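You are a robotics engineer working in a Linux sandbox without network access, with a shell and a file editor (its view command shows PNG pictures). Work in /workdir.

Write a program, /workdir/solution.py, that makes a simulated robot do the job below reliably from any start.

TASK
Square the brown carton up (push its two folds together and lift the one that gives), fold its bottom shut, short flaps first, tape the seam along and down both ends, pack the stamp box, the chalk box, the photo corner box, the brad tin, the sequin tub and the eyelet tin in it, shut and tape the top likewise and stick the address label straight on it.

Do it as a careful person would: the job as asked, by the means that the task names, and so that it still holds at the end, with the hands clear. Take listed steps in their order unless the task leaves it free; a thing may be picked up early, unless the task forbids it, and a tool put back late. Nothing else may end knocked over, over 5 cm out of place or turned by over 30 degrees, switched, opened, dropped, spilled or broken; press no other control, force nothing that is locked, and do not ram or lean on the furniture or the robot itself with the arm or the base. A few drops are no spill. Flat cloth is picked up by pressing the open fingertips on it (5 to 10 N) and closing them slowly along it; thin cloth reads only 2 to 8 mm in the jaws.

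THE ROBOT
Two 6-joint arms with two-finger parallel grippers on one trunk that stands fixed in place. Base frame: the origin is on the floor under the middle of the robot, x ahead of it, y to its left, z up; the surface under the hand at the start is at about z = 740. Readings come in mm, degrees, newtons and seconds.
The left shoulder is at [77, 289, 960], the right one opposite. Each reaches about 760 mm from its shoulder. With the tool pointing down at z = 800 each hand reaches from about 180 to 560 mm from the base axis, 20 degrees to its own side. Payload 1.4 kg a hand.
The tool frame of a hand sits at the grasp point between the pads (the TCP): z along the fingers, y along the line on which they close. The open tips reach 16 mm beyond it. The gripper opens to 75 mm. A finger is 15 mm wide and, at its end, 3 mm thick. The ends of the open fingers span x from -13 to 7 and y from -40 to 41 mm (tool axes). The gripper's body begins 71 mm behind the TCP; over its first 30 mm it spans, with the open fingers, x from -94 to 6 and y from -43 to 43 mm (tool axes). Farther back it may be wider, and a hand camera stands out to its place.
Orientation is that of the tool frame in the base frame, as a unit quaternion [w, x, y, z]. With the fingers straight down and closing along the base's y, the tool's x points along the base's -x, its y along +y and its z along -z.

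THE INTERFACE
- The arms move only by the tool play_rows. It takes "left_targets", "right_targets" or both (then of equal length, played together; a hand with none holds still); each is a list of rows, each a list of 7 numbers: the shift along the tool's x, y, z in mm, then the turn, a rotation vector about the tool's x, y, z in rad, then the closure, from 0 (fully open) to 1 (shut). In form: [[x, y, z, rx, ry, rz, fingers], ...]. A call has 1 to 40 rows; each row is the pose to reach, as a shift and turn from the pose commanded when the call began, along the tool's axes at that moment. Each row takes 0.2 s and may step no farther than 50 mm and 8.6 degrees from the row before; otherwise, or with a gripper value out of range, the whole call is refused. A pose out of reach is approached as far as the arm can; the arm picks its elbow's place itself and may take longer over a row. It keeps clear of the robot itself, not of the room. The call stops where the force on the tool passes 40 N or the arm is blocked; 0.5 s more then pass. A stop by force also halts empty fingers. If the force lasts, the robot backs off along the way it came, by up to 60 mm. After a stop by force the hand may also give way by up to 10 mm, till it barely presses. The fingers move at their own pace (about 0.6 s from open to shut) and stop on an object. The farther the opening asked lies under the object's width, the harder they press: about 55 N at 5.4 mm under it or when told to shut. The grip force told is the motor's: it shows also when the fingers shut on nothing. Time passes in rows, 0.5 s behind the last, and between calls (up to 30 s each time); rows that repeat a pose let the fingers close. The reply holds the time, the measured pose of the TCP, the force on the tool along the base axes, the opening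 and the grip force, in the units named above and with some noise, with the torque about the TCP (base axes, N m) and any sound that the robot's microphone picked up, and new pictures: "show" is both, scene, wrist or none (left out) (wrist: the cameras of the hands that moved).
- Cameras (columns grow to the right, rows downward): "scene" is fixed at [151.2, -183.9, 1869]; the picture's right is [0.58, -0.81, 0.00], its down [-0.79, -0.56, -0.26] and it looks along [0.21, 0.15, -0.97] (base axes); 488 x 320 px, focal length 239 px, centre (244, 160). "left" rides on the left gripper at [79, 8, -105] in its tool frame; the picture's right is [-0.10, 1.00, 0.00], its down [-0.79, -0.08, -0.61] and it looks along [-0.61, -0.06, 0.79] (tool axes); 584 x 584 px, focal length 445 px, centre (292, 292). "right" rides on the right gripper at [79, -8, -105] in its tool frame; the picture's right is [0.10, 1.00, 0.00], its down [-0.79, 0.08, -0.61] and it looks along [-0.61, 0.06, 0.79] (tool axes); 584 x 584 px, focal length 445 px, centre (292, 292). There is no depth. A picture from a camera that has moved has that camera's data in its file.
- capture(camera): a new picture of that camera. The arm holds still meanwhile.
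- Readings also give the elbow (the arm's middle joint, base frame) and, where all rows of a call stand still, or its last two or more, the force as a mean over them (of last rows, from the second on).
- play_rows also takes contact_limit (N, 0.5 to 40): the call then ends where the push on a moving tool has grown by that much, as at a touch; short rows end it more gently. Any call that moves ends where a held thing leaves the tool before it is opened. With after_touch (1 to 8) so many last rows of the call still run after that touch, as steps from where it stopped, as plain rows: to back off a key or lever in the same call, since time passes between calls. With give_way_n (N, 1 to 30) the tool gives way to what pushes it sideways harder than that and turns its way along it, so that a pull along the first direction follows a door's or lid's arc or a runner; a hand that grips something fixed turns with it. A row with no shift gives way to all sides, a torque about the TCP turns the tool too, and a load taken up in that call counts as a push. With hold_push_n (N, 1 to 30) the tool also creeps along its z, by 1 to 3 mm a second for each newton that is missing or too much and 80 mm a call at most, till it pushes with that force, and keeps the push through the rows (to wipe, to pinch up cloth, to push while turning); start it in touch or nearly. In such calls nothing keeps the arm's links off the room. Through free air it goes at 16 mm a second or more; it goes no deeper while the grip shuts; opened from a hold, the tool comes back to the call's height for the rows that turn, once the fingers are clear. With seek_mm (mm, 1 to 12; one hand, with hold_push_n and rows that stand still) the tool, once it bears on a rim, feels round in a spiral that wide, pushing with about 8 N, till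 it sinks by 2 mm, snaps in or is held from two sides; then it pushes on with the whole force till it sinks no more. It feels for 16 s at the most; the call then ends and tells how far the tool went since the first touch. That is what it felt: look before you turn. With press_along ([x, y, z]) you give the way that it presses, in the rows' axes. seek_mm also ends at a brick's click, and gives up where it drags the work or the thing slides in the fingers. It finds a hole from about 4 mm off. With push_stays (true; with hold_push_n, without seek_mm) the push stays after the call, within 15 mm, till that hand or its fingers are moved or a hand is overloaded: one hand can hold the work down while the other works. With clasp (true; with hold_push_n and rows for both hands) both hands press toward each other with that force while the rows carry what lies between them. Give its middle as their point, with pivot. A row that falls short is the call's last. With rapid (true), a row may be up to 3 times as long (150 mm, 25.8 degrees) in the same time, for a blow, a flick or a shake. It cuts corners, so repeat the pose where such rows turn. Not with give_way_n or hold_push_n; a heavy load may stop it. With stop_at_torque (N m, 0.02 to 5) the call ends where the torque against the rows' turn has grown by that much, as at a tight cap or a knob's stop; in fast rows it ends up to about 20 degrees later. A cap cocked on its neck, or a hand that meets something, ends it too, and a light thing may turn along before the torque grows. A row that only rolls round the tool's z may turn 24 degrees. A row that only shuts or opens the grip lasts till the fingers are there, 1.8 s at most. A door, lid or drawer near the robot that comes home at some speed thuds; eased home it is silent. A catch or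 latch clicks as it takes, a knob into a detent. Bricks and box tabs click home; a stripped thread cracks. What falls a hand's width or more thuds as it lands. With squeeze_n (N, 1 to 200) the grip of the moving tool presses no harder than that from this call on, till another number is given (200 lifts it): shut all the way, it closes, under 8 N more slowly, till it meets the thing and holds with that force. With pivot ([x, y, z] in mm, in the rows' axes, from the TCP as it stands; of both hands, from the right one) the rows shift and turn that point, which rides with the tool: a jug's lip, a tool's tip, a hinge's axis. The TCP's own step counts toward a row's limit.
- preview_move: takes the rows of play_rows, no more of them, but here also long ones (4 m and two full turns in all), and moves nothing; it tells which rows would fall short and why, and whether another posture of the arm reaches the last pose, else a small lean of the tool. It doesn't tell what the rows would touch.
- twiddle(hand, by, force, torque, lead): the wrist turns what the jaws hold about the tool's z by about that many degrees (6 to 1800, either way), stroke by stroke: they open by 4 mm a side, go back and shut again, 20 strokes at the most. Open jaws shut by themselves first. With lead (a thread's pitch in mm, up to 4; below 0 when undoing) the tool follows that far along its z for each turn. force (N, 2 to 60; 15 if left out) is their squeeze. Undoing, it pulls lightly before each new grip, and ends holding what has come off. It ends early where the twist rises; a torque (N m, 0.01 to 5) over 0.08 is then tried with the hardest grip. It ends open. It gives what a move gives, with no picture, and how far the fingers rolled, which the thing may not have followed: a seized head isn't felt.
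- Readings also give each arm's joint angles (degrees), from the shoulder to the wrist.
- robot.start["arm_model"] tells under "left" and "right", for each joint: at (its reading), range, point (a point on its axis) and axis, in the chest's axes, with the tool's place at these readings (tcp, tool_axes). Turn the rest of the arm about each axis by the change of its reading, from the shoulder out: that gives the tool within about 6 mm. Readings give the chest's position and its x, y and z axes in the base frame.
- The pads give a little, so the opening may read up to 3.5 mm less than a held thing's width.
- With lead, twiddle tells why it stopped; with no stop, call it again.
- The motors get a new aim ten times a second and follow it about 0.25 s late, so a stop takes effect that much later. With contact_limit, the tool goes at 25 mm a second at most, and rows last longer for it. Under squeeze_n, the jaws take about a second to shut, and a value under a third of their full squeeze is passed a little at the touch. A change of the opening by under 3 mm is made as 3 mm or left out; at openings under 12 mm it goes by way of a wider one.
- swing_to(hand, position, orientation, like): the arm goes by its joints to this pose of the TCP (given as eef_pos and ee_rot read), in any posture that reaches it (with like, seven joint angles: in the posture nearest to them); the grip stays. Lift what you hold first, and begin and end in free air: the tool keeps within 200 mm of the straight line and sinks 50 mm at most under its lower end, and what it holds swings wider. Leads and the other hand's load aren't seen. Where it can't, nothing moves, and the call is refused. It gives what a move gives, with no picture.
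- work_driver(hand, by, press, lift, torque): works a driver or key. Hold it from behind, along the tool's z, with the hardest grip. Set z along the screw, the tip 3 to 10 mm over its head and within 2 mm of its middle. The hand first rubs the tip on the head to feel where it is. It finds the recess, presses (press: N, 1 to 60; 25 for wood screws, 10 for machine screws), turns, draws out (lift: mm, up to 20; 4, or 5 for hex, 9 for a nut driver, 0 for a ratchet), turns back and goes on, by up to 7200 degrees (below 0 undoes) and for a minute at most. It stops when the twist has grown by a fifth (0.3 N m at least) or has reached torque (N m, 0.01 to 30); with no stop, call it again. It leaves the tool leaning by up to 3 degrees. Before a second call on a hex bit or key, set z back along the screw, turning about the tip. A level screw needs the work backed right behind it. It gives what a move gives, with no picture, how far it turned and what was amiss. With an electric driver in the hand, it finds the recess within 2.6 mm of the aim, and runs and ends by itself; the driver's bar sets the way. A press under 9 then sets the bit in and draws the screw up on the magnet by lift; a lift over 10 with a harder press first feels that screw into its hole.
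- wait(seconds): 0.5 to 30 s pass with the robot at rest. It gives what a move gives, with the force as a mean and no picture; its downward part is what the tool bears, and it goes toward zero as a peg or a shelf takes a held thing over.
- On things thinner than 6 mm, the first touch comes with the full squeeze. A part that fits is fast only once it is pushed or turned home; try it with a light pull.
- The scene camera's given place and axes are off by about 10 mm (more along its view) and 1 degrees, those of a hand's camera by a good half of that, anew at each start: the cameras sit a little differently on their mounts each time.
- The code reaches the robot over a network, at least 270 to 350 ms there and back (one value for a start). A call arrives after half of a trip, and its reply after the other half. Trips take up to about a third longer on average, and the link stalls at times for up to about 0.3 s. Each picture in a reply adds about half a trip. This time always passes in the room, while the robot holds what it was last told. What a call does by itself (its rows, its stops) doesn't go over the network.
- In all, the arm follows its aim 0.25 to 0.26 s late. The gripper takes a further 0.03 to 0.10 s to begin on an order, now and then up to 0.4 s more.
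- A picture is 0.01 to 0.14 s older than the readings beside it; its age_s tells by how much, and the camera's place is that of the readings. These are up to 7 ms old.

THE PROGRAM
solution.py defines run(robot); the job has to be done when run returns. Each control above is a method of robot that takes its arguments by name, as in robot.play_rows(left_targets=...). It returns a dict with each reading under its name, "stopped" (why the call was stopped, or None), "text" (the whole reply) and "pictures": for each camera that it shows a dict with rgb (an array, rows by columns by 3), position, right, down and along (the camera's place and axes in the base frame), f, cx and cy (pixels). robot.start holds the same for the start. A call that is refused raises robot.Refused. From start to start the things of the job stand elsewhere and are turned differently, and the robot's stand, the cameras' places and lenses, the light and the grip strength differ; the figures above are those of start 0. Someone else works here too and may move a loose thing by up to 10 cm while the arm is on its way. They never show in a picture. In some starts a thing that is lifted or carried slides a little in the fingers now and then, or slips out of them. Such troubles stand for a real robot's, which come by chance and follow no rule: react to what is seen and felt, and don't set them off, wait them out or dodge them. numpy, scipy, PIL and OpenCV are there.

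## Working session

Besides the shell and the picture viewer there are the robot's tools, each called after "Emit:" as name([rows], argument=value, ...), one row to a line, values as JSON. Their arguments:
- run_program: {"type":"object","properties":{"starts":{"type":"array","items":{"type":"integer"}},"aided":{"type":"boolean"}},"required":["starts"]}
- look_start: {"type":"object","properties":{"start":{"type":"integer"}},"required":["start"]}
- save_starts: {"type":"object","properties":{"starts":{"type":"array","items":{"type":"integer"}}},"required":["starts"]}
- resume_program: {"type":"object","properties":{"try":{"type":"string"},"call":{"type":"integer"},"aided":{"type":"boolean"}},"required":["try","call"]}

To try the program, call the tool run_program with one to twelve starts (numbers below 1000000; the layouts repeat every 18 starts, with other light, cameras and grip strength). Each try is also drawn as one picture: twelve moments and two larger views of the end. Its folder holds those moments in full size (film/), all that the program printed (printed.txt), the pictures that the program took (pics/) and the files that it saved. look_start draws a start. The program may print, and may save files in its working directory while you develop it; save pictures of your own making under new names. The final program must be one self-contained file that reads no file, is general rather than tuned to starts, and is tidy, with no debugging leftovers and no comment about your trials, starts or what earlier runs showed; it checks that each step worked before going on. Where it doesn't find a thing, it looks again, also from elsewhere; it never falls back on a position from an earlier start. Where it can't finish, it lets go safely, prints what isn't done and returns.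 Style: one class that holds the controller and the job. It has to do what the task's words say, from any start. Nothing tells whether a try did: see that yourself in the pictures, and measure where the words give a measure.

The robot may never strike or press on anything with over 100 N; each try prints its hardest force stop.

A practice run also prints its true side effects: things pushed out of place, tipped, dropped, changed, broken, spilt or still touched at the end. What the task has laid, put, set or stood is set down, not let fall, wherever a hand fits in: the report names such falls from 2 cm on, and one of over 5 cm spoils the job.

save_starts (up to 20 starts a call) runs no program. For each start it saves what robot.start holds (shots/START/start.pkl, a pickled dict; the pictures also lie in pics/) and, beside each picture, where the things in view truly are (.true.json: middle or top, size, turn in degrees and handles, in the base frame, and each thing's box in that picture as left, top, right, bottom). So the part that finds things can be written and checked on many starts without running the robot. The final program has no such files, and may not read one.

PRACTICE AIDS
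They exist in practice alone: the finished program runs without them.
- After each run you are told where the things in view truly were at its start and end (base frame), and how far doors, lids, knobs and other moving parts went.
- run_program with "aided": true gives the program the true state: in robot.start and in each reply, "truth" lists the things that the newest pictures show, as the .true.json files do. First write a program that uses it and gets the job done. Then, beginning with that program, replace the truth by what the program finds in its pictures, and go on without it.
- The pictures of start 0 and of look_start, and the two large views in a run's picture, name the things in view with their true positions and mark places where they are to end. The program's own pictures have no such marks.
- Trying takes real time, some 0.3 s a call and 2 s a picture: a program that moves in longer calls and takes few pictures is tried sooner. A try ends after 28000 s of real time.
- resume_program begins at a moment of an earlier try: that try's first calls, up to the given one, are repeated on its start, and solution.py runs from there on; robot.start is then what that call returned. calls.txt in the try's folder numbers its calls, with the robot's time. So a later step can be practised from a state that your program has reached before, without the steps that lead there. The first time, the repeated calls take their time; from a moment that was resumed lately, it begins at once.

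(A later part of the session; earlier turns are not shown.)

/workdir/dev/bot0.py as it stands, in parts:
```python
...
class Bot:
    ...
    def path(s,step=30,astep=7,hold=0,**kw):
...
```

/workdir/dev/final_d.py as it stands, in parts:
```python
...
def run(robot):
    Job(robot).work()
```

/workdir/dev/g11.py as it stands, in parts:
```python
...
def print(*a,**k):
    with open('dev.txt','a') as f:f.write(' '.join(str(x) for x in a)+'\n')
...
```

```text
truly, parts that move: brown carton left bottom flap turns from 90 (shut) to 0 (open) degrees: 0 at the start, -0.1 to 152.3 on the way, 89.8 at the end; brown carton front bottom flap turns from 90 (shut) to 0 (open) degrees: 0 at the start, -4.8 to 90.4 on the way, 90.1 at the end; brown carton right bottom flap turns from 90 (shut) to 0 (open) degrees: -0 at the start, -0 to 144 on the way, 89.8 at the end; brown carton right wall turns from 90 (shut) to 0 (open) degrees: 2 at the start, 2 to 135 on the way, 87.6 at the end; brown carton back bottom flap turns from 90 (shut) to 0 (open) degrees: 0 at the start, -5.2 to 90.3 on the way, 89.9 at the end; brown carton back wall turns from 90 (shut) to 0 (open) degrees: 178 at the start, 45 to 178 on the way, 92.4 at the end; brown carton left wall turns from 90 (shut) to 0 (open) degrees: 2 at the start, 2 to 135 on the way, 87.6 at the end; brown carton left top flap turns from 90 (shut) to 0 (open) degrees: 0 at the start, 0 to 4.4 on the way, 0.8 at the end
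In tape_seam, a move was stopped (stopped in row 6 (left hand): the arm was blocked; the commanded pose is now the measured one).
In pack, a move was stopped (stopped in row 9 (right hand): the held thing left the tool; the commanded pose is now the measured one).
In pack, the stamp box does not stay in its place.
In pack, the stamp box is not between the fingers.
In pack, the stamp box is not between the fingers.
In pack, the stamp box is not between the fingers.
In pack, the stamp box is not between the fingers.
In pack, the stamp box is not between the fingers.
In pack, the stamp box is out of reach.
Not done: packing the stamp box, packing the chalk box, packing the photo corner box, packing the brad tin, packing the sequin tub, packing the eyelet tin, looking into the carton, folding the top's short flaps, folding the top's long flaps, taping the top, sticking the label on, getting the label straight.

start 143: the program ran to its end; ended at 1899 s after 706 calls; force stops 0; side effects: none; picture: runs/149_start143/film.png
truly, at the start (base frame, mm): brown carton middle [325.0, 70.0, 743.0], turned -90.0 degrees; stamp box middle [215.0, -266.0, 755.0], turned 18.0 degrees; brown carton inside top [280.0, 70.0, 825.0], turned -90.0 degrees; chalk box middle [278.0, -507.0, 751.0], turned -77.0 degrees; photo corner box middle [487.0, 21.0, 758.0], turned 83.0 degrees; brad tin middle [326.0, -375.0, 752.0], turned -107.0 degrees; sequin tub middle [413.0, -235.0, 760.0], turned -68.0 degrees; eyelet tin middle [517.0, 445.0, 755.0], turned -70.0 degrees; address label middle [445.0, -408.0, 815.0], turned -90.0 degrees; brown carton left wall middle [325.0, 100.0, 750.0], turned to 2.0 degrees (shut 90.0, open 0.0); brown carton left bottom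 flap middle [238.0, 100.0, 750.0], turned to 0.0 degrees (shut 90.0, open 0.0); brown carton left top flap middle [412.0, 100.0, 750.0], turned to 0.0 degrees (shut 90.0, open 0.0); brown carton front bottom flap middle [234.0, 70.0, 743.0], turned to 0.0 degrees (shut 90.0, open 0.0); brown carton front top flap middle [416.0, 70.0, 743.0], turned to 0.0 degrees (shut 90.0, open 0.0); brown carton back wall middle [325.0, -90.0, 753.0], turned to 178.0 degrees (shut 90.0, open 0.0); brown carton back bottom flap middle [234.0, -90.0, 753.0], turned to 0.0 degrees (shut 90.0, open 0.0)
truly, at the end (base frame, mm): brown carton middle [356.0, 125.0, 794.0], turned 39.0 degrees; address label middle [425.0, 34.0, 846.0], turned -52.0 degrees; red tape gun middle [365.0, 271.0, 769.0], turned 0.0 degrees; label feeder middle [471.0, -408.0, 777.0], turned -90.0 degrees; brown carton front top flap middle [381.0, 94.0, 844.0], turned to 90.1 degrees (shut 90.0, open 0.0); brown carton right top flap middle [463.0, 106.0, 841.0], turned to 89.9 degrees (shut 90.0, open 0.0); brown carton right wall middle [495.0, 131.0, 794.0], turned to 89.8 degrees (shut 90.0, open 0.0); brown carton back top flap middle [433.0, 30.0, 844.0], turned to 90.1 degrees (shut 90.0, open 0.0); brown carton back wall middle [459.0, -2.0, 794.0], turned to 90.2 degrees (shut 90.0, open 0.0)
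truly, parts that move: brown carton left wall turns from 90 (shut) to 0 (open) degrees: 2 at the start, 2 to 135 on the way, 89.8 at the end; brown carton left bottom flap turns from 90 (shut) to 0 (open) degrees: 0 at the start, 0 to 153.9 on the way, 89.7 at the end; brown carton left top flap turns from 90 (shut) to 0 (open) degrees: 0 at the start, 0 to 139 on the way, 89.9 at the end; brown carton front bottom flap turns from 90 (shut) to 0 (open) degrees: 0 at the start, -2.8 to 90.4 on the way, 90 at the end; brown carton front top flap turns from 90 (shut) to 0 (open) degrees: 0 at the start, -0.7 to 90.3 on the way, 90.1 at the end; brown carton back wall turns from 90 (shut) to 0 (open) degrees: 178 at the start, 45 to 178 on the way, 90.2 at the end; brown carton back bottom flap turns from 90 (shut) to 0 (open) degrees: 0 at the start, -5.4 to 90.3 on the way, 90 at the end; brown carton back top flap turns from 90 (shut) to 0 (open) degrees: 0 at the start, -0.4 to 90.3 on the way, 90.1 at the end
In pack, the stamp box is caught on its way down.
The carton is packed, taped and labelled.

start 146: the program ran to its end; ended at 1933 s after 718 calls; force stops 0; side effects: none; picture: runs/149_start146/film.png
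truly, at the start (base frame, mm): brown carton middle [313.0, 27.0, 743.0], turned -100.0 degrees; stamp box middle [204.0, -378.0, 755.0], turned -36.0 degrees; brown carton inside top [269.0, 35.0, 825.0], turned -100.0 degrees; chalk box middle [492.0, -150.0, 752.0], turned 15.0 degrees; photo corner box middle [266.0, -284.0, 757.0], turned -134.0 degrees; sequin tub middle [471.0, -332.0, 759.0], turned 52.0 degrees; eyelet tin middle [498.0, 423.0, 755.0], turned -52.0 degrees; address label middle [412.0, -466.0, 815.0], turned -69.0 degrees; brown carton left wall middle [318.0, 57.0, 750.0], turned to 2.0 degrees (shut 90.0, open 0.0); brown carton left bottom flap middle [232.0, 73.0, 750.0], turned to 0.0 degrees (shut 90.0, open 0.0); brown carton front bottom flap middle [223.0, 44.0, 743.0], turned to 0.0 degrees (shut 90.0, open 0.0); brown carton back wall middle [284.0, -130.0, 753.0], turned to 178.0 degrees (shut 90.0, open 0.0); brown carton right top flap middle [365.0, -175.0, 746.0], turned to -0.0 degrees (shut 90.0, open 0.0); brown carton left top flap middle [404.0, 41.0, 750.0], turned to 0.0 degrees (shut 90.0, open 0.0); brown carton front top flap middle [403.0, 11.0, 743.0], turned to 0.0 degrees (shut 90.0, open 0.0); brown carton back bottom flap middle [194.0, -114.0, 753.0], turned to 0.0 degrees (shut 90.0, open 0.0)
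truly, at the end (base frame, mm): brown carton middle [373.0, 139.0, 794.0], turned 38.0 degrees; address label middle [449.0, 62.0, 847.0], turned -49.0 degrees; red tape gun middle [401.0, 291.0, 769.0], turned 4.0 degrees; label feeder middle [436.0, -457.0, 777.0], turned -69.0 degrees; brown carton front top flap middle [397.0, 107.0, 844.0], turned to 90.2 degrees (shut 90.0, open 0.0); brown carton right top flap middle [479.0, 118.0, 841.0], turned to 89.9 degrees (shut 90.0, open 0.0); brown carton right wall middle [511.0, 143.0, 794.0], turned to 89.7 degrees (shut 90.0, open 0.0); brown carton back top flap middle [448.0, 42.0, 844.0], turned to 90.2 degrees (shut 90.0, open 0.0); brown carton back wall middle [473.0, 10.0, 794.0], turned to 90.3 degrees (shut 90.0, open 0.0)
truly, parts that move: brown carton left wall turns from 90 (shut) to 0 (open) degrees: 2 at the start, 2 to 135 on the way, 89.7 at the end; brown carton left bottom flap turns from 90 (shut) to 0 (open) degrees: 0 at the start, 0 to 154.4 on the way, 89.7 at the end; brown carton front bottom flap turns from 90 (shut) to 0 (open) degrees: 0 at the start, -3.9 to 90.4 on the way, 90 at the end; brown carton back wall turns from 90 (shut) to 0 (open) degrees: 178 at the start, 45 to 178 on the way, 90.3 at the end; brown carton right top flap turns from 90 (shut) to 0 (open) degrees: -0 at the start, -0.6 to 139 on the way, 89.9 at the end; brown carton left top flap turns from 90 (shut) to 0 (open) degrees: 0 at the start, -0.2 to 139 on the way, 89.9 at the end; brown carton front top flap turns from 90 (shut) to 0 (open) degrees: 0 at the start, -0.8 to 90.3 on the way, 90.2 at the end; brown carton back bottom flap turns from 90 (shut) to 0 (open) degrees: 0 at the start, -1.5 to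 90.3 on the way, 90 at the end
The carton is packed, taped and labelled.

start 148: the program ran to its end; ended at 2245 s after 834 calls; force stops 0; side effects: none; picture: runs/149_start148/film.png
truly, at the start (base frame, mm): brown carton middle [431.0, 120.0, 743.0], turned -91.0 degrees; brown carton inside top [386.0, 122.0, 825.0], turned -91.0 degrees; chalk box middle [536.0, -197.0, 751.0], turned -91.0 degrees; photo corner box middle [649.0, 14.0, 758.0], turned -108.0 degrees; brad tin middle [497.0, -379.0, 752.0], turned -57.0 degrees; sequin tub middle [464.0, -174.0, 759.0], turned 63.0 degrees; eyelet tin middle [569.0, 547.0, 755.0], turned 162.0 degrees; address label middle [600.0, -330.0, 815.0], turned -92.0 degrees; brown carton right bottom flap middle [339.0, -67.0, 746.0], turned to -0.0 degrees (shut 90.0, open 0.0); brown carton back bottom flap middle [335.0, -37.0, 753.0], turned to 0.0 degrees (shut 90.0, open 0.0); brown carton back wall middle [427.0, -39.0, 753.0], turned to 178.0 degrees (shut 90.0, open 0.0); brown carton left bottom flap middle [344.0, 153.0, 750.0], turned to 0.0 degrees (shut 90.0, open 0.0); brown carton front bottom flap middle [339.0, 123.0, 743.0], turned to 0.0 degrees (shut 90.0, open 0.0); brown carton left wall middle [431.0, 151.0, 750.0], turned to 2.0 degrees (shut 90.0, open 0.0); brown carton back top flap middle [518.0, -42.0, 753.0], turned to 0.0 degrees (shut 90.0, open 0.0); brown carton left top flap middle [519.0, 148.0, 750.0], turned to 0.0 degrees (shut 90.0, open 0.0)
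truly, at the end (base frame, mm): brown carton middle [397.0, 69.0, 794.0], turned 32.0 degrees; address label middle [459.0, -36.0, 846.0], turned -59.0 degrees; red tape gun middle [470.0, 404.0, 769.0], turned 8.0 degrees; brown carton left wall middle [346.0, -59.0, 794.0], turned to 89.7 degrees (shut 90.0, open 0.0); brown carton left top flap middle [380.0, -38.0, 841.0], turned to 90.0 degrees (shut 90.0, open 0.0); brown carton front top flap middle [419.0, 35.0, 844.0], turned to 90.1 degrees (shut 90.0, open 0.0); brown carton back top flap middle [463.0, -35.0, 844.0], turned to 90.3 degrees (shut 90.0, open 0.0); brown carton back wall middle [484.0, -70.0, 794.0], turned to 90.3 degrees (shut 90.0, open 0.0); label feeder middle [626.0, -331.0, 777.0], turned -92.0 degrees; brown carton right wall middle [536.0, 59.0, 794.0], turned to 89.7 degrees (shut 90.0, open 0.0)
truly, parts that move: brown carton right bottom flap turns from 90 (shut) to 0 (open) degrees: -0 at the start, -0 to 152.4 on the way, 89.7 at the end; brown carton back bottom flap turns from 90 (shut) to 0 (open) degrees: 0 at the start, -2.8 to 90.4 on the way, 90 at the end; brown carton back wall turns from 90 (shut) to 0 (open) degrees: 178 at the start, 45 to 178 on the way, 90.3 at the end; brown carton left bottom flap turns from 90 (shut) to 0 (open) degrees: 0 at the start, -0.2 to 154.4 on the way, 89.7 at the end; brown carton front bottom flap turns from 90 (shut) to 0 (open) degrees: 0 at the start, -5.8 to 90.4 on the way, 90 at the end; brown carton left wall turns from 90 (shut) to 0 (open) degrees: 2 at the start, 2 to 135 on the way, 89.7 at the end; brown carton back top flap turns from 90 (shut) to 0 (open) degrees: 0 at the start, -0.1 to 90.3 on the way, 90.3 at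 the end; brown carton left top flap turns from 90 (shut) to 0 (open) degrees: 0 at the start, -0.2 to 139 on the way, 90 at the end
In clear_away, the photo corner box is out of reach.
In tape_seam, the left hand finds no way to [ 273. -117. 1010.].
The carton is packed, taped and labelled.

start 149: the program ran to its end; ended at 1896 s after 702 calls; force stops 1, the hardest at 40 N; side effects: none; picture: runs/149_start149/film.png
truly, at the start (base frame, mm): stamp box middle [375.0, -326.0, 755.0], turned 76.0 degrees; brown carton inside top [342.0, 30.0, 825.0], turned -101.0 degrees; chalk box middle [336.0, -433.0, 751.0], turned -77.0 degrees; photo corner box middle [589.0, 1.0, 758.0], turned -76.0 degrees; eyelet tin middle [671.0, 257.0, 755.0], turned 134.0 degrees; address label middle [618.0, -450.0, 815.0], turned -94.0 degrees; red tape gun middle [421.0, 232.0, 769.0], turned 1.0 degrees; brown carton left bottom flap middle [306.0, 68.0, 750.0], turned to 0.0 degrees (shut 90.0, open 0.0); brown carton right wall middle [349.0, -165.0, 746.0], turned to 2.0 degrees (shut 90.0, open 0.0); brown carton left wall middle [391.0, 51.0, 750.0], turned to 2.0 degrees (shut 90.0, open 0.0); brown carton back bottom flap middle [265.0, -118.0, 753.0], turned to 0.0 degrees (shut 90.0, open 0.0); brown carton right top flap middle [435.0, -182.0, 746.0], turned to -0.0 degrees (shut 90.0, open 0.0); brown carton back wall middle [355.0, -135.0, 753.0], turned to 178.0 degrees (shut 90.0, open 0.0)
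truly, at the end (base frame, mm): brown carton middle [398.0, 82.0, 794.0], turned 31.0 degrees; address label middle [456.0, -23.0, 846.0], turned -59.0 degrees; red tape gun middle [433.0, 233.0, 769.0], turned -4.0 degrees; brown carton left wall middle [345.0, -46.0, 794.0], turned to 89.7 degrees (shut 90.0, open 0.0); brown carton front top flap middle [419.0, 47.0, 844.0], turned to 90.1 degrees (shut 90.0, open 0.0); brown carton back top flap middle [462.0, -23.0, 844.0], turned to 90.3 degrees (shut 90.0, open 0.0); brown carton back wall middle [483.0, -58.0, 794.0], turned to 90.3 degrees (shut 90.0, open 0.0); brown carton right wall middle [536.0, 70.0, 794.0], turned to 89.7 degrees (shut 90.0, open 0.0); label feeder middle [644.0, -452.0, 777.0], turned -94.0 degrees
truly, parts that move: brown carton left bottom flap turns from 90 (shut) to 0 (open) degrees: 0 at the start, 0 to 154.7 on the way, 89.7 at the end; brown carton right wall turns from 90 (shut) to 0 (open) degrees: 2 at the start, 2 to 135 on the way, 89.7 at the end; brown carton left wall turns from 90 (shut) to 0 (open) degrees: 2 at the start, 2 to 135 on the way, 89.7 at the end; brown carton back bottom flap turns from 90 (shut) to 0 (open) degrees: 0 at the start, -2.3 to 90.3 on the way, 90 at the end; brown carton right top flap turns from 90 (shut) to 0 (open) degrees: -0 at the start, -0 to 138.9 on the way, 90 at the end; brown carton back wall turns from 90 (shut) to 0 (open) degrees: 178 at the start, 45 to 178 on the way, 90.3 at the end; brown carton back top flap turns from 90 (shut) to 0 (open) degrees: 0 at the start, -2.5 to 90.3 on the way, 90.3 at the end; brown carton left top flap turns from 90 (shut) to 0 (open) degrees: 0 at the start, -0.6 to 139 on the way, 90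 at the end
In fold_short_flaps, a move was stopped (a pose was out of reach).
In tidy_up, a move was stopped (stopped in row 1 (left hand): the force on the tool passed its limit at 40 N (the readings are from after the stop); the commanded pose is now the measured one).
The carton is packed, taped and labelled.

start 153: the program ran to its end; ended at 2329 s after 858 calls; force stops 0; side effects: none; picture: runs/149_start153/film.png
truly, at the start (base frame, mm): brown carton middle [346.0, 58.0, 743.0], turned -52.0 degrees; stamp box middle [277.0, -289.0, 755.0], turned -93.0 degrees; brown carton inside top [310.0, 31.0, 825.0], turned -52.0 degrees; chalk box middle [353.0, -326.0, 751.0], turned -87.0 degrees; photo corner box middle [440.0, -252.0, 758.0], turned 46.0 degrees; brad tin middle [441.0, -333.0, 752.0], turned 94.0 degrees; sequin tub middle [425.0, -429.0, 759.0], turned 6.0 degrees; eyelet tin middle [541.0, 438.0, 755.0], turned 102.0 degrees; address label middle [553.0, -318.0, 815.0], turned -107.0 degrees; brown carton left bottom flap middle [258.0, 28.0, 750.0], turned to 0.0 degrees (shut 90.0, open 0.0); brown carton front bottom flap middle [274.0, 2.0, 743.0], turned to 0.0 degrees (shut 90.0, open 0.0); brown carton left wall middle [327.0, 82.0, 750.0], turned to 2.0 degrees (shut 90.0, open 0.0); brown carton back bottom flap middle [373.0, -124.0, 753.0], turned to 0.0 degrees (shut 90.0, open 0.0); brown carton left top flap middle [396.0, 136.0, 750.0], turned to 0.0 degrees (shut 90.0, open 0.0); brown carton front top flap middle [417.0, 115.0, 743.0], turned to 0.0 degrees (shut 90.0, open 0.0); brown carton back wall middle [444.0, -67.0, 753.0], turned to 178.0 degrees (shut 90.0, open 0.0)
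truly, at the end (base frame, mm): brown carton middle [371.0, 154.0, 794.0], turned 37.0 degrees; address label middle [442.0, 55.0, 846.0], turned -54.0 degrees; red tape gun middle [409.0, 292.0, 769.0], turned -6.0 degrees; brown carton front top flap middle [395.0, 121.0, 844.0], turned to 90.1 degrees (shut 90.0, open 0.0); brown carton right top flap middle [477.0, 131.0, 841.0], turned to 90.0 degrees (shut 90.0, open 0.0); brown carton right wall middle [510.0, 156.0, 794.0], turned to 89.7 degrees (shut 90.0, open 0.0); brown carton back top flap middle [446.0, 56.0, 844.0], turned to 90.3 degrees (shut 90.0, open 0.0); label feeder middle [577.0, -326.0, 777.0], turned -107.0 degrees
truly, parts that move: brown carton left bottom flap turns from 90 (shut) to 0 (open) degrees: 0 at the start, 0 to 147.4 on the way, 89.7 at the end; brown carton front bottom flap turns from 90 (shut) to 0 (open) degrees: 0 at the start, -1.5 to 90.3 on the way, 90 at the end; brown carton left wall turns from 90 (shut) to 0 (open) degrees: 2 at the start, 2 to 135 on the way, 89.7 at the end; brown carton back bottom flap turns from 90 (shut) to 0 (open) degrees: 0 at the start, -1.5 to 90.3 on the way, 90 at the end; brown carton left top flap turns from 90 (shut) to 0 (open) degrees: 0 at the start, -0.1 to 139 on the way, 90 at the end; brown carton front top flap turns from 90 (shut) to 0 (open) degrees: 0 at the start, 0 to 90.3 on the way, 90.1 at the end; brown carton back wall turns from 90 (shut) to 0 (open) degrees: 178 at the start, 45 to 178 on the way, 90.3 at the end; brown carton back top flap turns from 90 (shut) to 0 (open) degrees: 0 at the start, -0.5 to 90.3 on the way, 90.3 at the end
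In tape_seam, a move was stopped (stopped in row 23 (left hand): the arm was blocked; the commanded pose is now the measured one).
In pack, a move was stopped (stopped in row 6 (left hand): the held thing left the tool; the commanded pose is now the measured one).
In tape_seam, a move was stopped (stopped in row 22 (left hand): the held thing left the tool; the commanded pose is now the measured one).
The carton is packed, taped and labelled.
```

```bash
cd /workdir/dev; python vs.py 149_start138 149_start139 149_start140 149_start141 149_start143 149_start146; cp ../v/a.png ../v/check1.png; python vs.py 149_start148 149_start149 149_start153 149_start131 149_start130; cp ../v/a.png ../v/check2.png; cmp ../solution.py final_d.py && cmp ../solution.py ../runs/149_start138/solution.py && echo "solution is the tried one"
```

```text
149_start138 3 458_right 460_left 627_right 781_right 783_left 832_left
149_start139 2 398_right 400_left 564_left 718_right 720_left 770_left
149_start140 2 395_right 397_left 578_right 730_right 732_left 781_left
149_start141 2 393_right 395_left 553_left 709_right 711_left 738_left
149_start143 2 330_right 332_left 530_left 700_right 702_left 751_left
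149_start146 4 357_right 359_left 556_left 715_right 717_left 766_left
149_start148 2 478_right 480_left 648_right 833_right 835_left 884_left
149_start149 4 353_right 355_left 534_left 689_right 691_left 740_left
149_start153 2 393_right 395_left 791_left 857_right 860_left 909_left
149_start131 3 387_right 389_left 592_right 788_right 790_left 817_left
149_start130 3 372_right 374_left 540_left 696_right 698_left 748_left
solution is the tried one
```

View /workdir/v/check1.png

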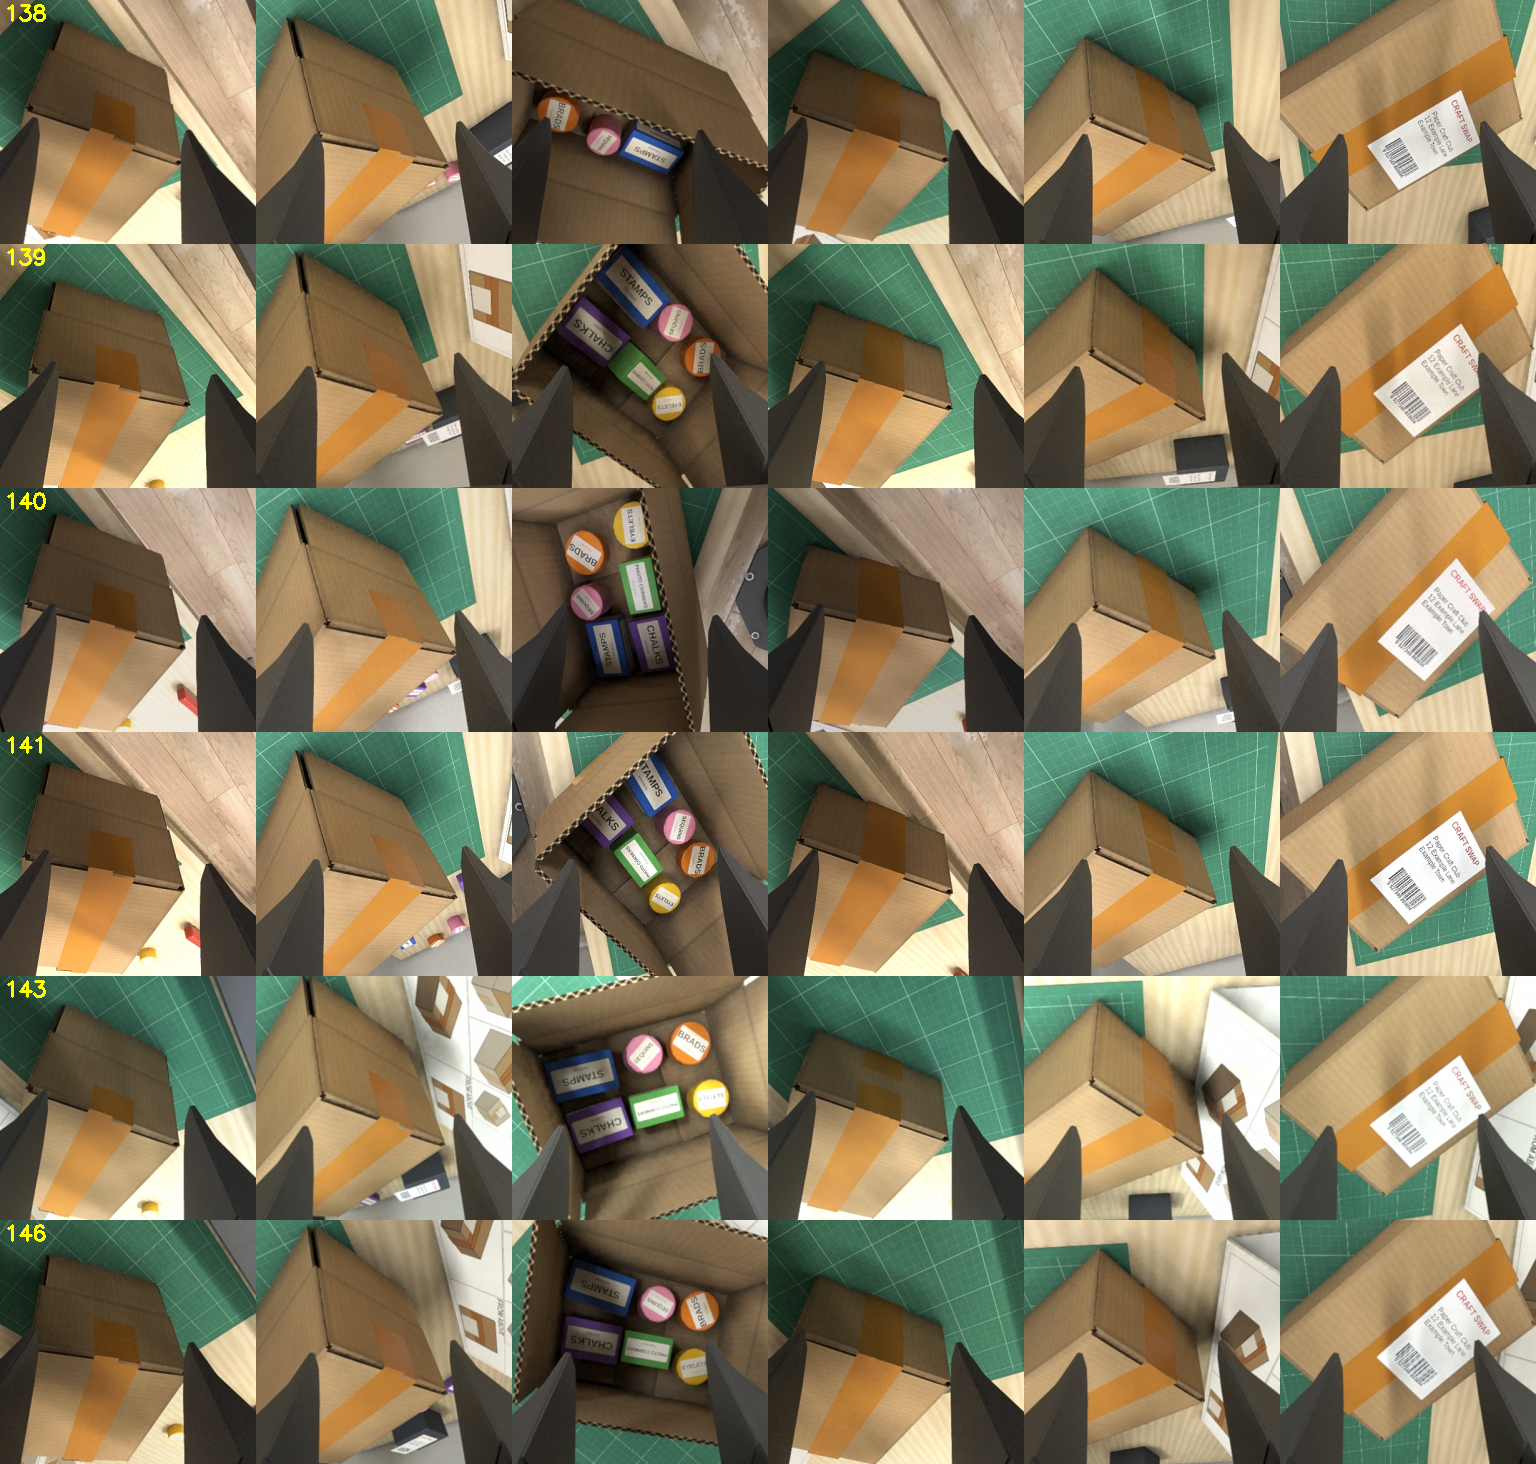

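View /workdir/v/check2.png

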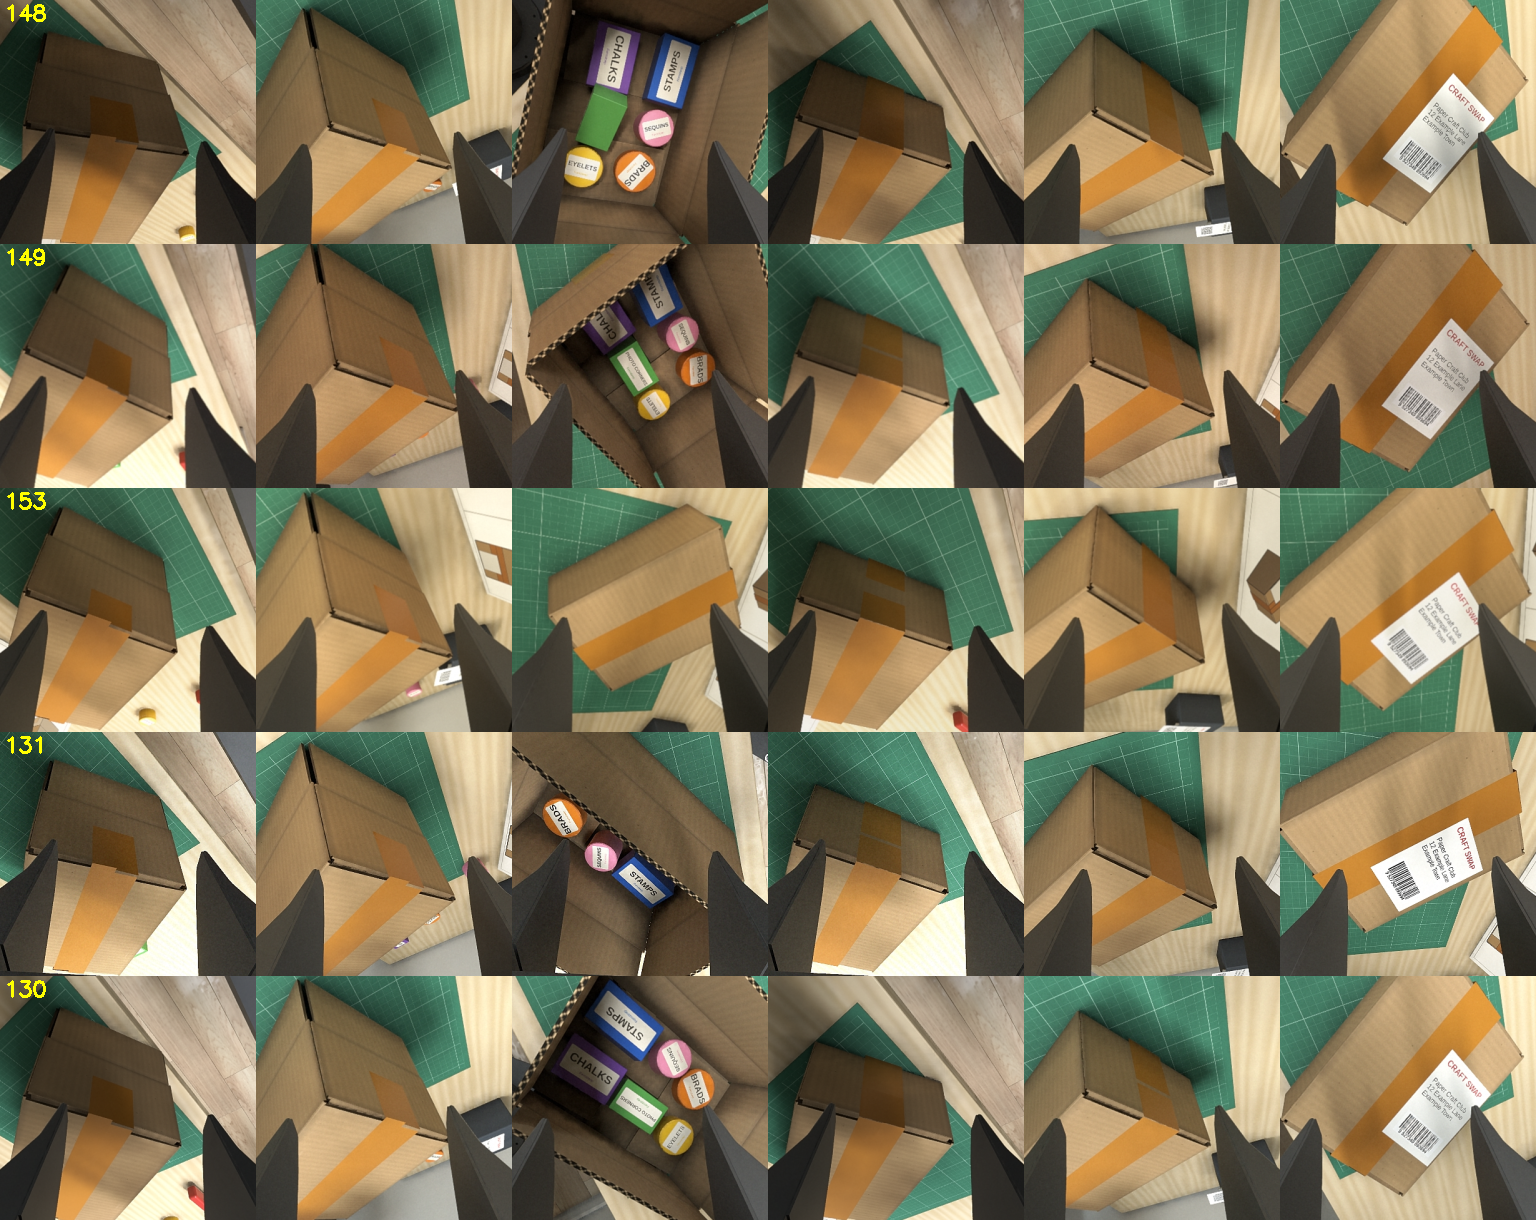

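```bash
cd /workdir; python - <<'E'
import glob,os,json,cv2,numpy as np
def pics(run):return sorted([f for f in glob.glob(f'runs/{run}/pics/*.png') if 'scene' not in f],key=lambda f:int(os.path.basename(f).split('_')[0]))
def num(f):return int(os.path.basename(f).split('_')[0])
def colours(f):
    h=cv2.cvtColor(cv2.imread(f),cv2.COLOR_BGR2HSV);s=(h[...,1]>110)&(h[...,2]>30)
    return min(((h[...,0]>a)&(h[...,0]<b)&s).sum() for a,b in((122,145),(45,72),(155,175)))
ims=[]
for run,lo,hi in(('149_start138',615,627),('149_start131',580,592),('149_start153',500,740)):
    f=max([f for f in pics(run) if lo<=num(f)<=hi],key=colours);print(f);im=cv2.resize(cv2.imread(f),(420,420));cv2.putText(im,run[9:]+' '+os.path.basename(f)[:-4],(4,24),0,.7,(0,255,255),2);ims.append(im)
P=pics('149_start142');R=[f for f in P if 'right' in f and num(f)>500]
def blue(f):
    h=cv2.cvtColor(cv2.imread(f),cv2.COLOR_BGR2HSV);return ((h[...,0]>100)&(h[...,0]<118)&(h[...,1]>120)).sum()
B=[f for f in R if blue(f)>2500];print([os.path.basename(f) for f in B])
for f in (B[1],B[len(B)//2],B[-1]):
    im=cv2.resize(cv2.imread(f),(420,420));cv2.putText(im,'142 '+os.path.basename(f)[:-4],(4,24),0,.7,(0,255,255),2);ims.append(im)
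cv2.imwrite('v/check3.png',np.vstack([np.hstack(ims[:3]),np.hstack(ims[3:])]))
E
```

```text
runs/149_start138/pics/624_left.png
runs/149_start131/pics/589_left.png
runs/149_start153/pics/563_left.png
['502_right.png', '525_right.png', '527_right.png', '529_right.png', '531_right.png', '549_right.png', '551_right.png', '570_right.png', '593_right.png', '595_right.png', '597_right.png', '599_right.png', '622_right.png', '624_right.png', '630_right.png', '632_right.png', '638_right.png', '640_right.png', '646_right.png', '648_right.png', '655_right.png', '657_right.png']
```

View /workdir/v/check3.png

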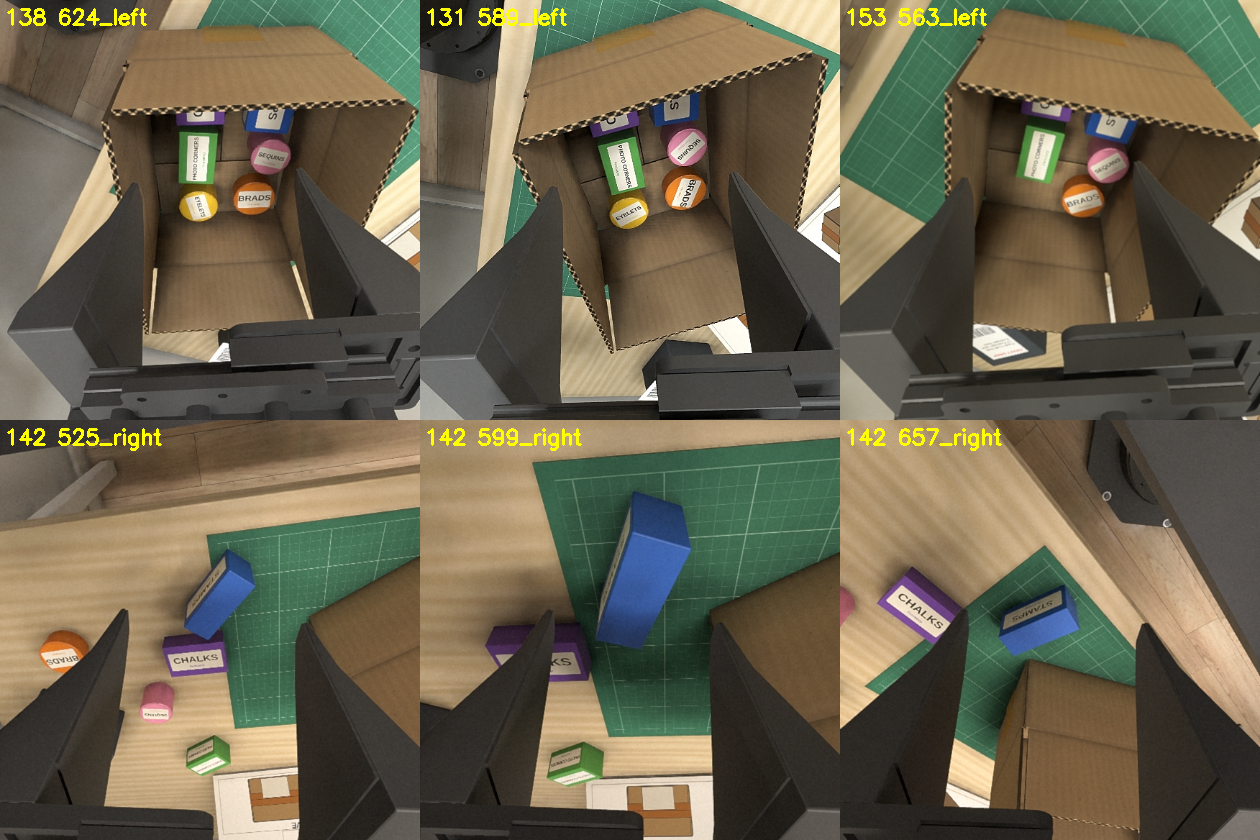

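```bash
cd /workdir; python - <<'E'
import glob,os,cv2,numpy as np
num=lambda f:int(os.path.basename(f).split('_')[0])
P=sorted([f for f in glob.glob('runs/149_start153/pics/*.png') if 563<num(f)<640],key=num)[:15]
ims=[]
for f in P:
    im=cv2.resize(cv2.imread(f),(300,300),interpolation=cv2.INTER_AREA);cv2.putText(im,os.path.basename(f)[:-4],(4,20),0,.6,(0,255,255),2);ims.append(im)
ims+=[ims[0]*0]*(-len(ims)%5)
cv2.imwrite('v/check4.png',np.vstack([np.hstack(ims[i:i+5]) for i in range(0,len(ims),5)]))
E
grep -nE "open\(|pickle|truth|\.save|imwrite|trial|TODO" solution.py; grep -n "print(" solution.py | cut -c1-140; head -24 solution.py
```

```text
940:    def footprint(self, views, colours, height, ignore):
955:        points, areas = self.footprint(views, colours, height, ignore)
1052:        mat = rectangle_round(self.footprint(views, ["mat"], MAT_TOP, ())[0], 2 * MAT_HALF)
1061:        card = self.footprint(views, ["card"], MAT_TOP + 10, ())[0]
2135:                points, areas = self.footprint([view], [item.colour], CARTON_FLOOR + item.size[2], ("box", *ITEMS))
2309:                print(f"In {step.__name__}, {trouble}.")
2345:        print(f"Not done: {', '.join(undone)}." if undone else "The carton is packed, taped and labelled.")
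"""Erects, packs, tapes and labels a carton with two soft arms."""
import re
from collections import namedtuple
from contextlib import suppress
from copy import copy
from functools import lru_cache, partial
from itertools import product

import cv2
import numpy as np
from scipy import ndimage
from scipy.spatial.distance import cdist
from scipy.spatial.transform import Rotation

# Lengths are in mm, forces in N and angles in degrees; only the joints' angles are in rad.
HANDS = ("left", "right")
OTHER = {"left": "right", "right": "left"}
SIDE = {"left": 1, "right": -1}
X, Y, Z = np.eye(3)
TABLE = 740.0


def vec(*values):
    return np.array(values, float)
```

View /workdir/v/check4.png

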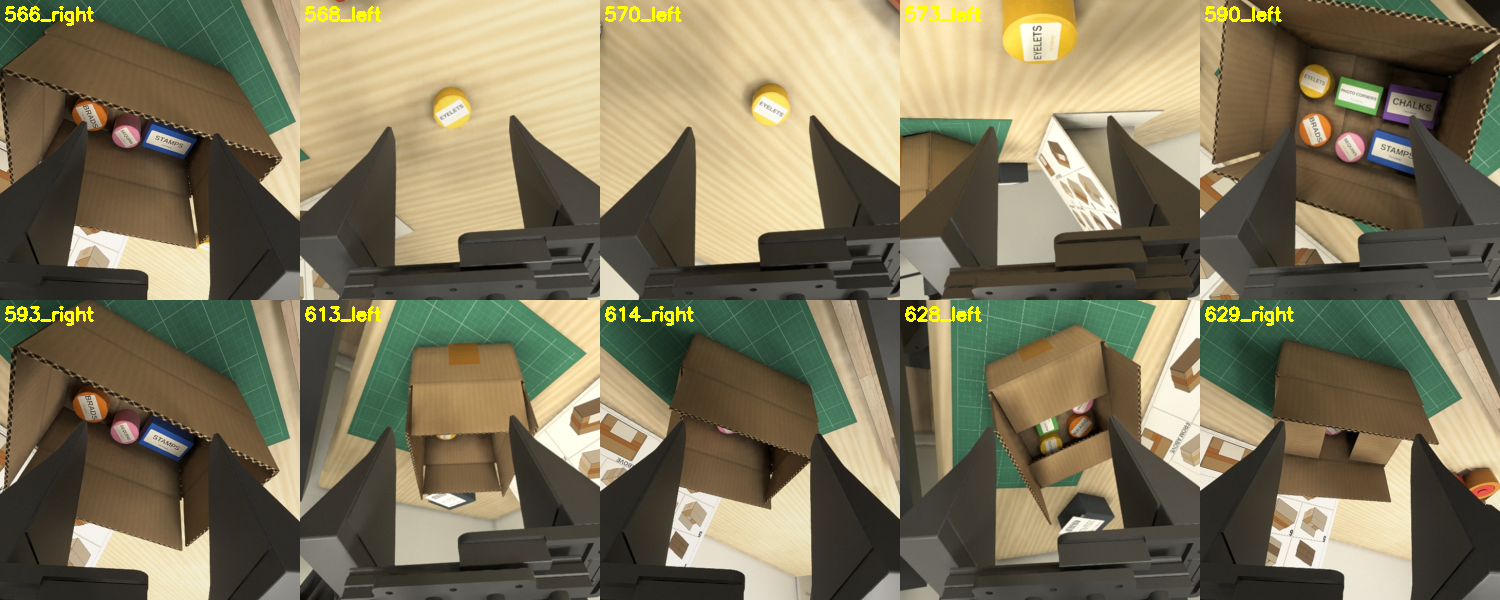

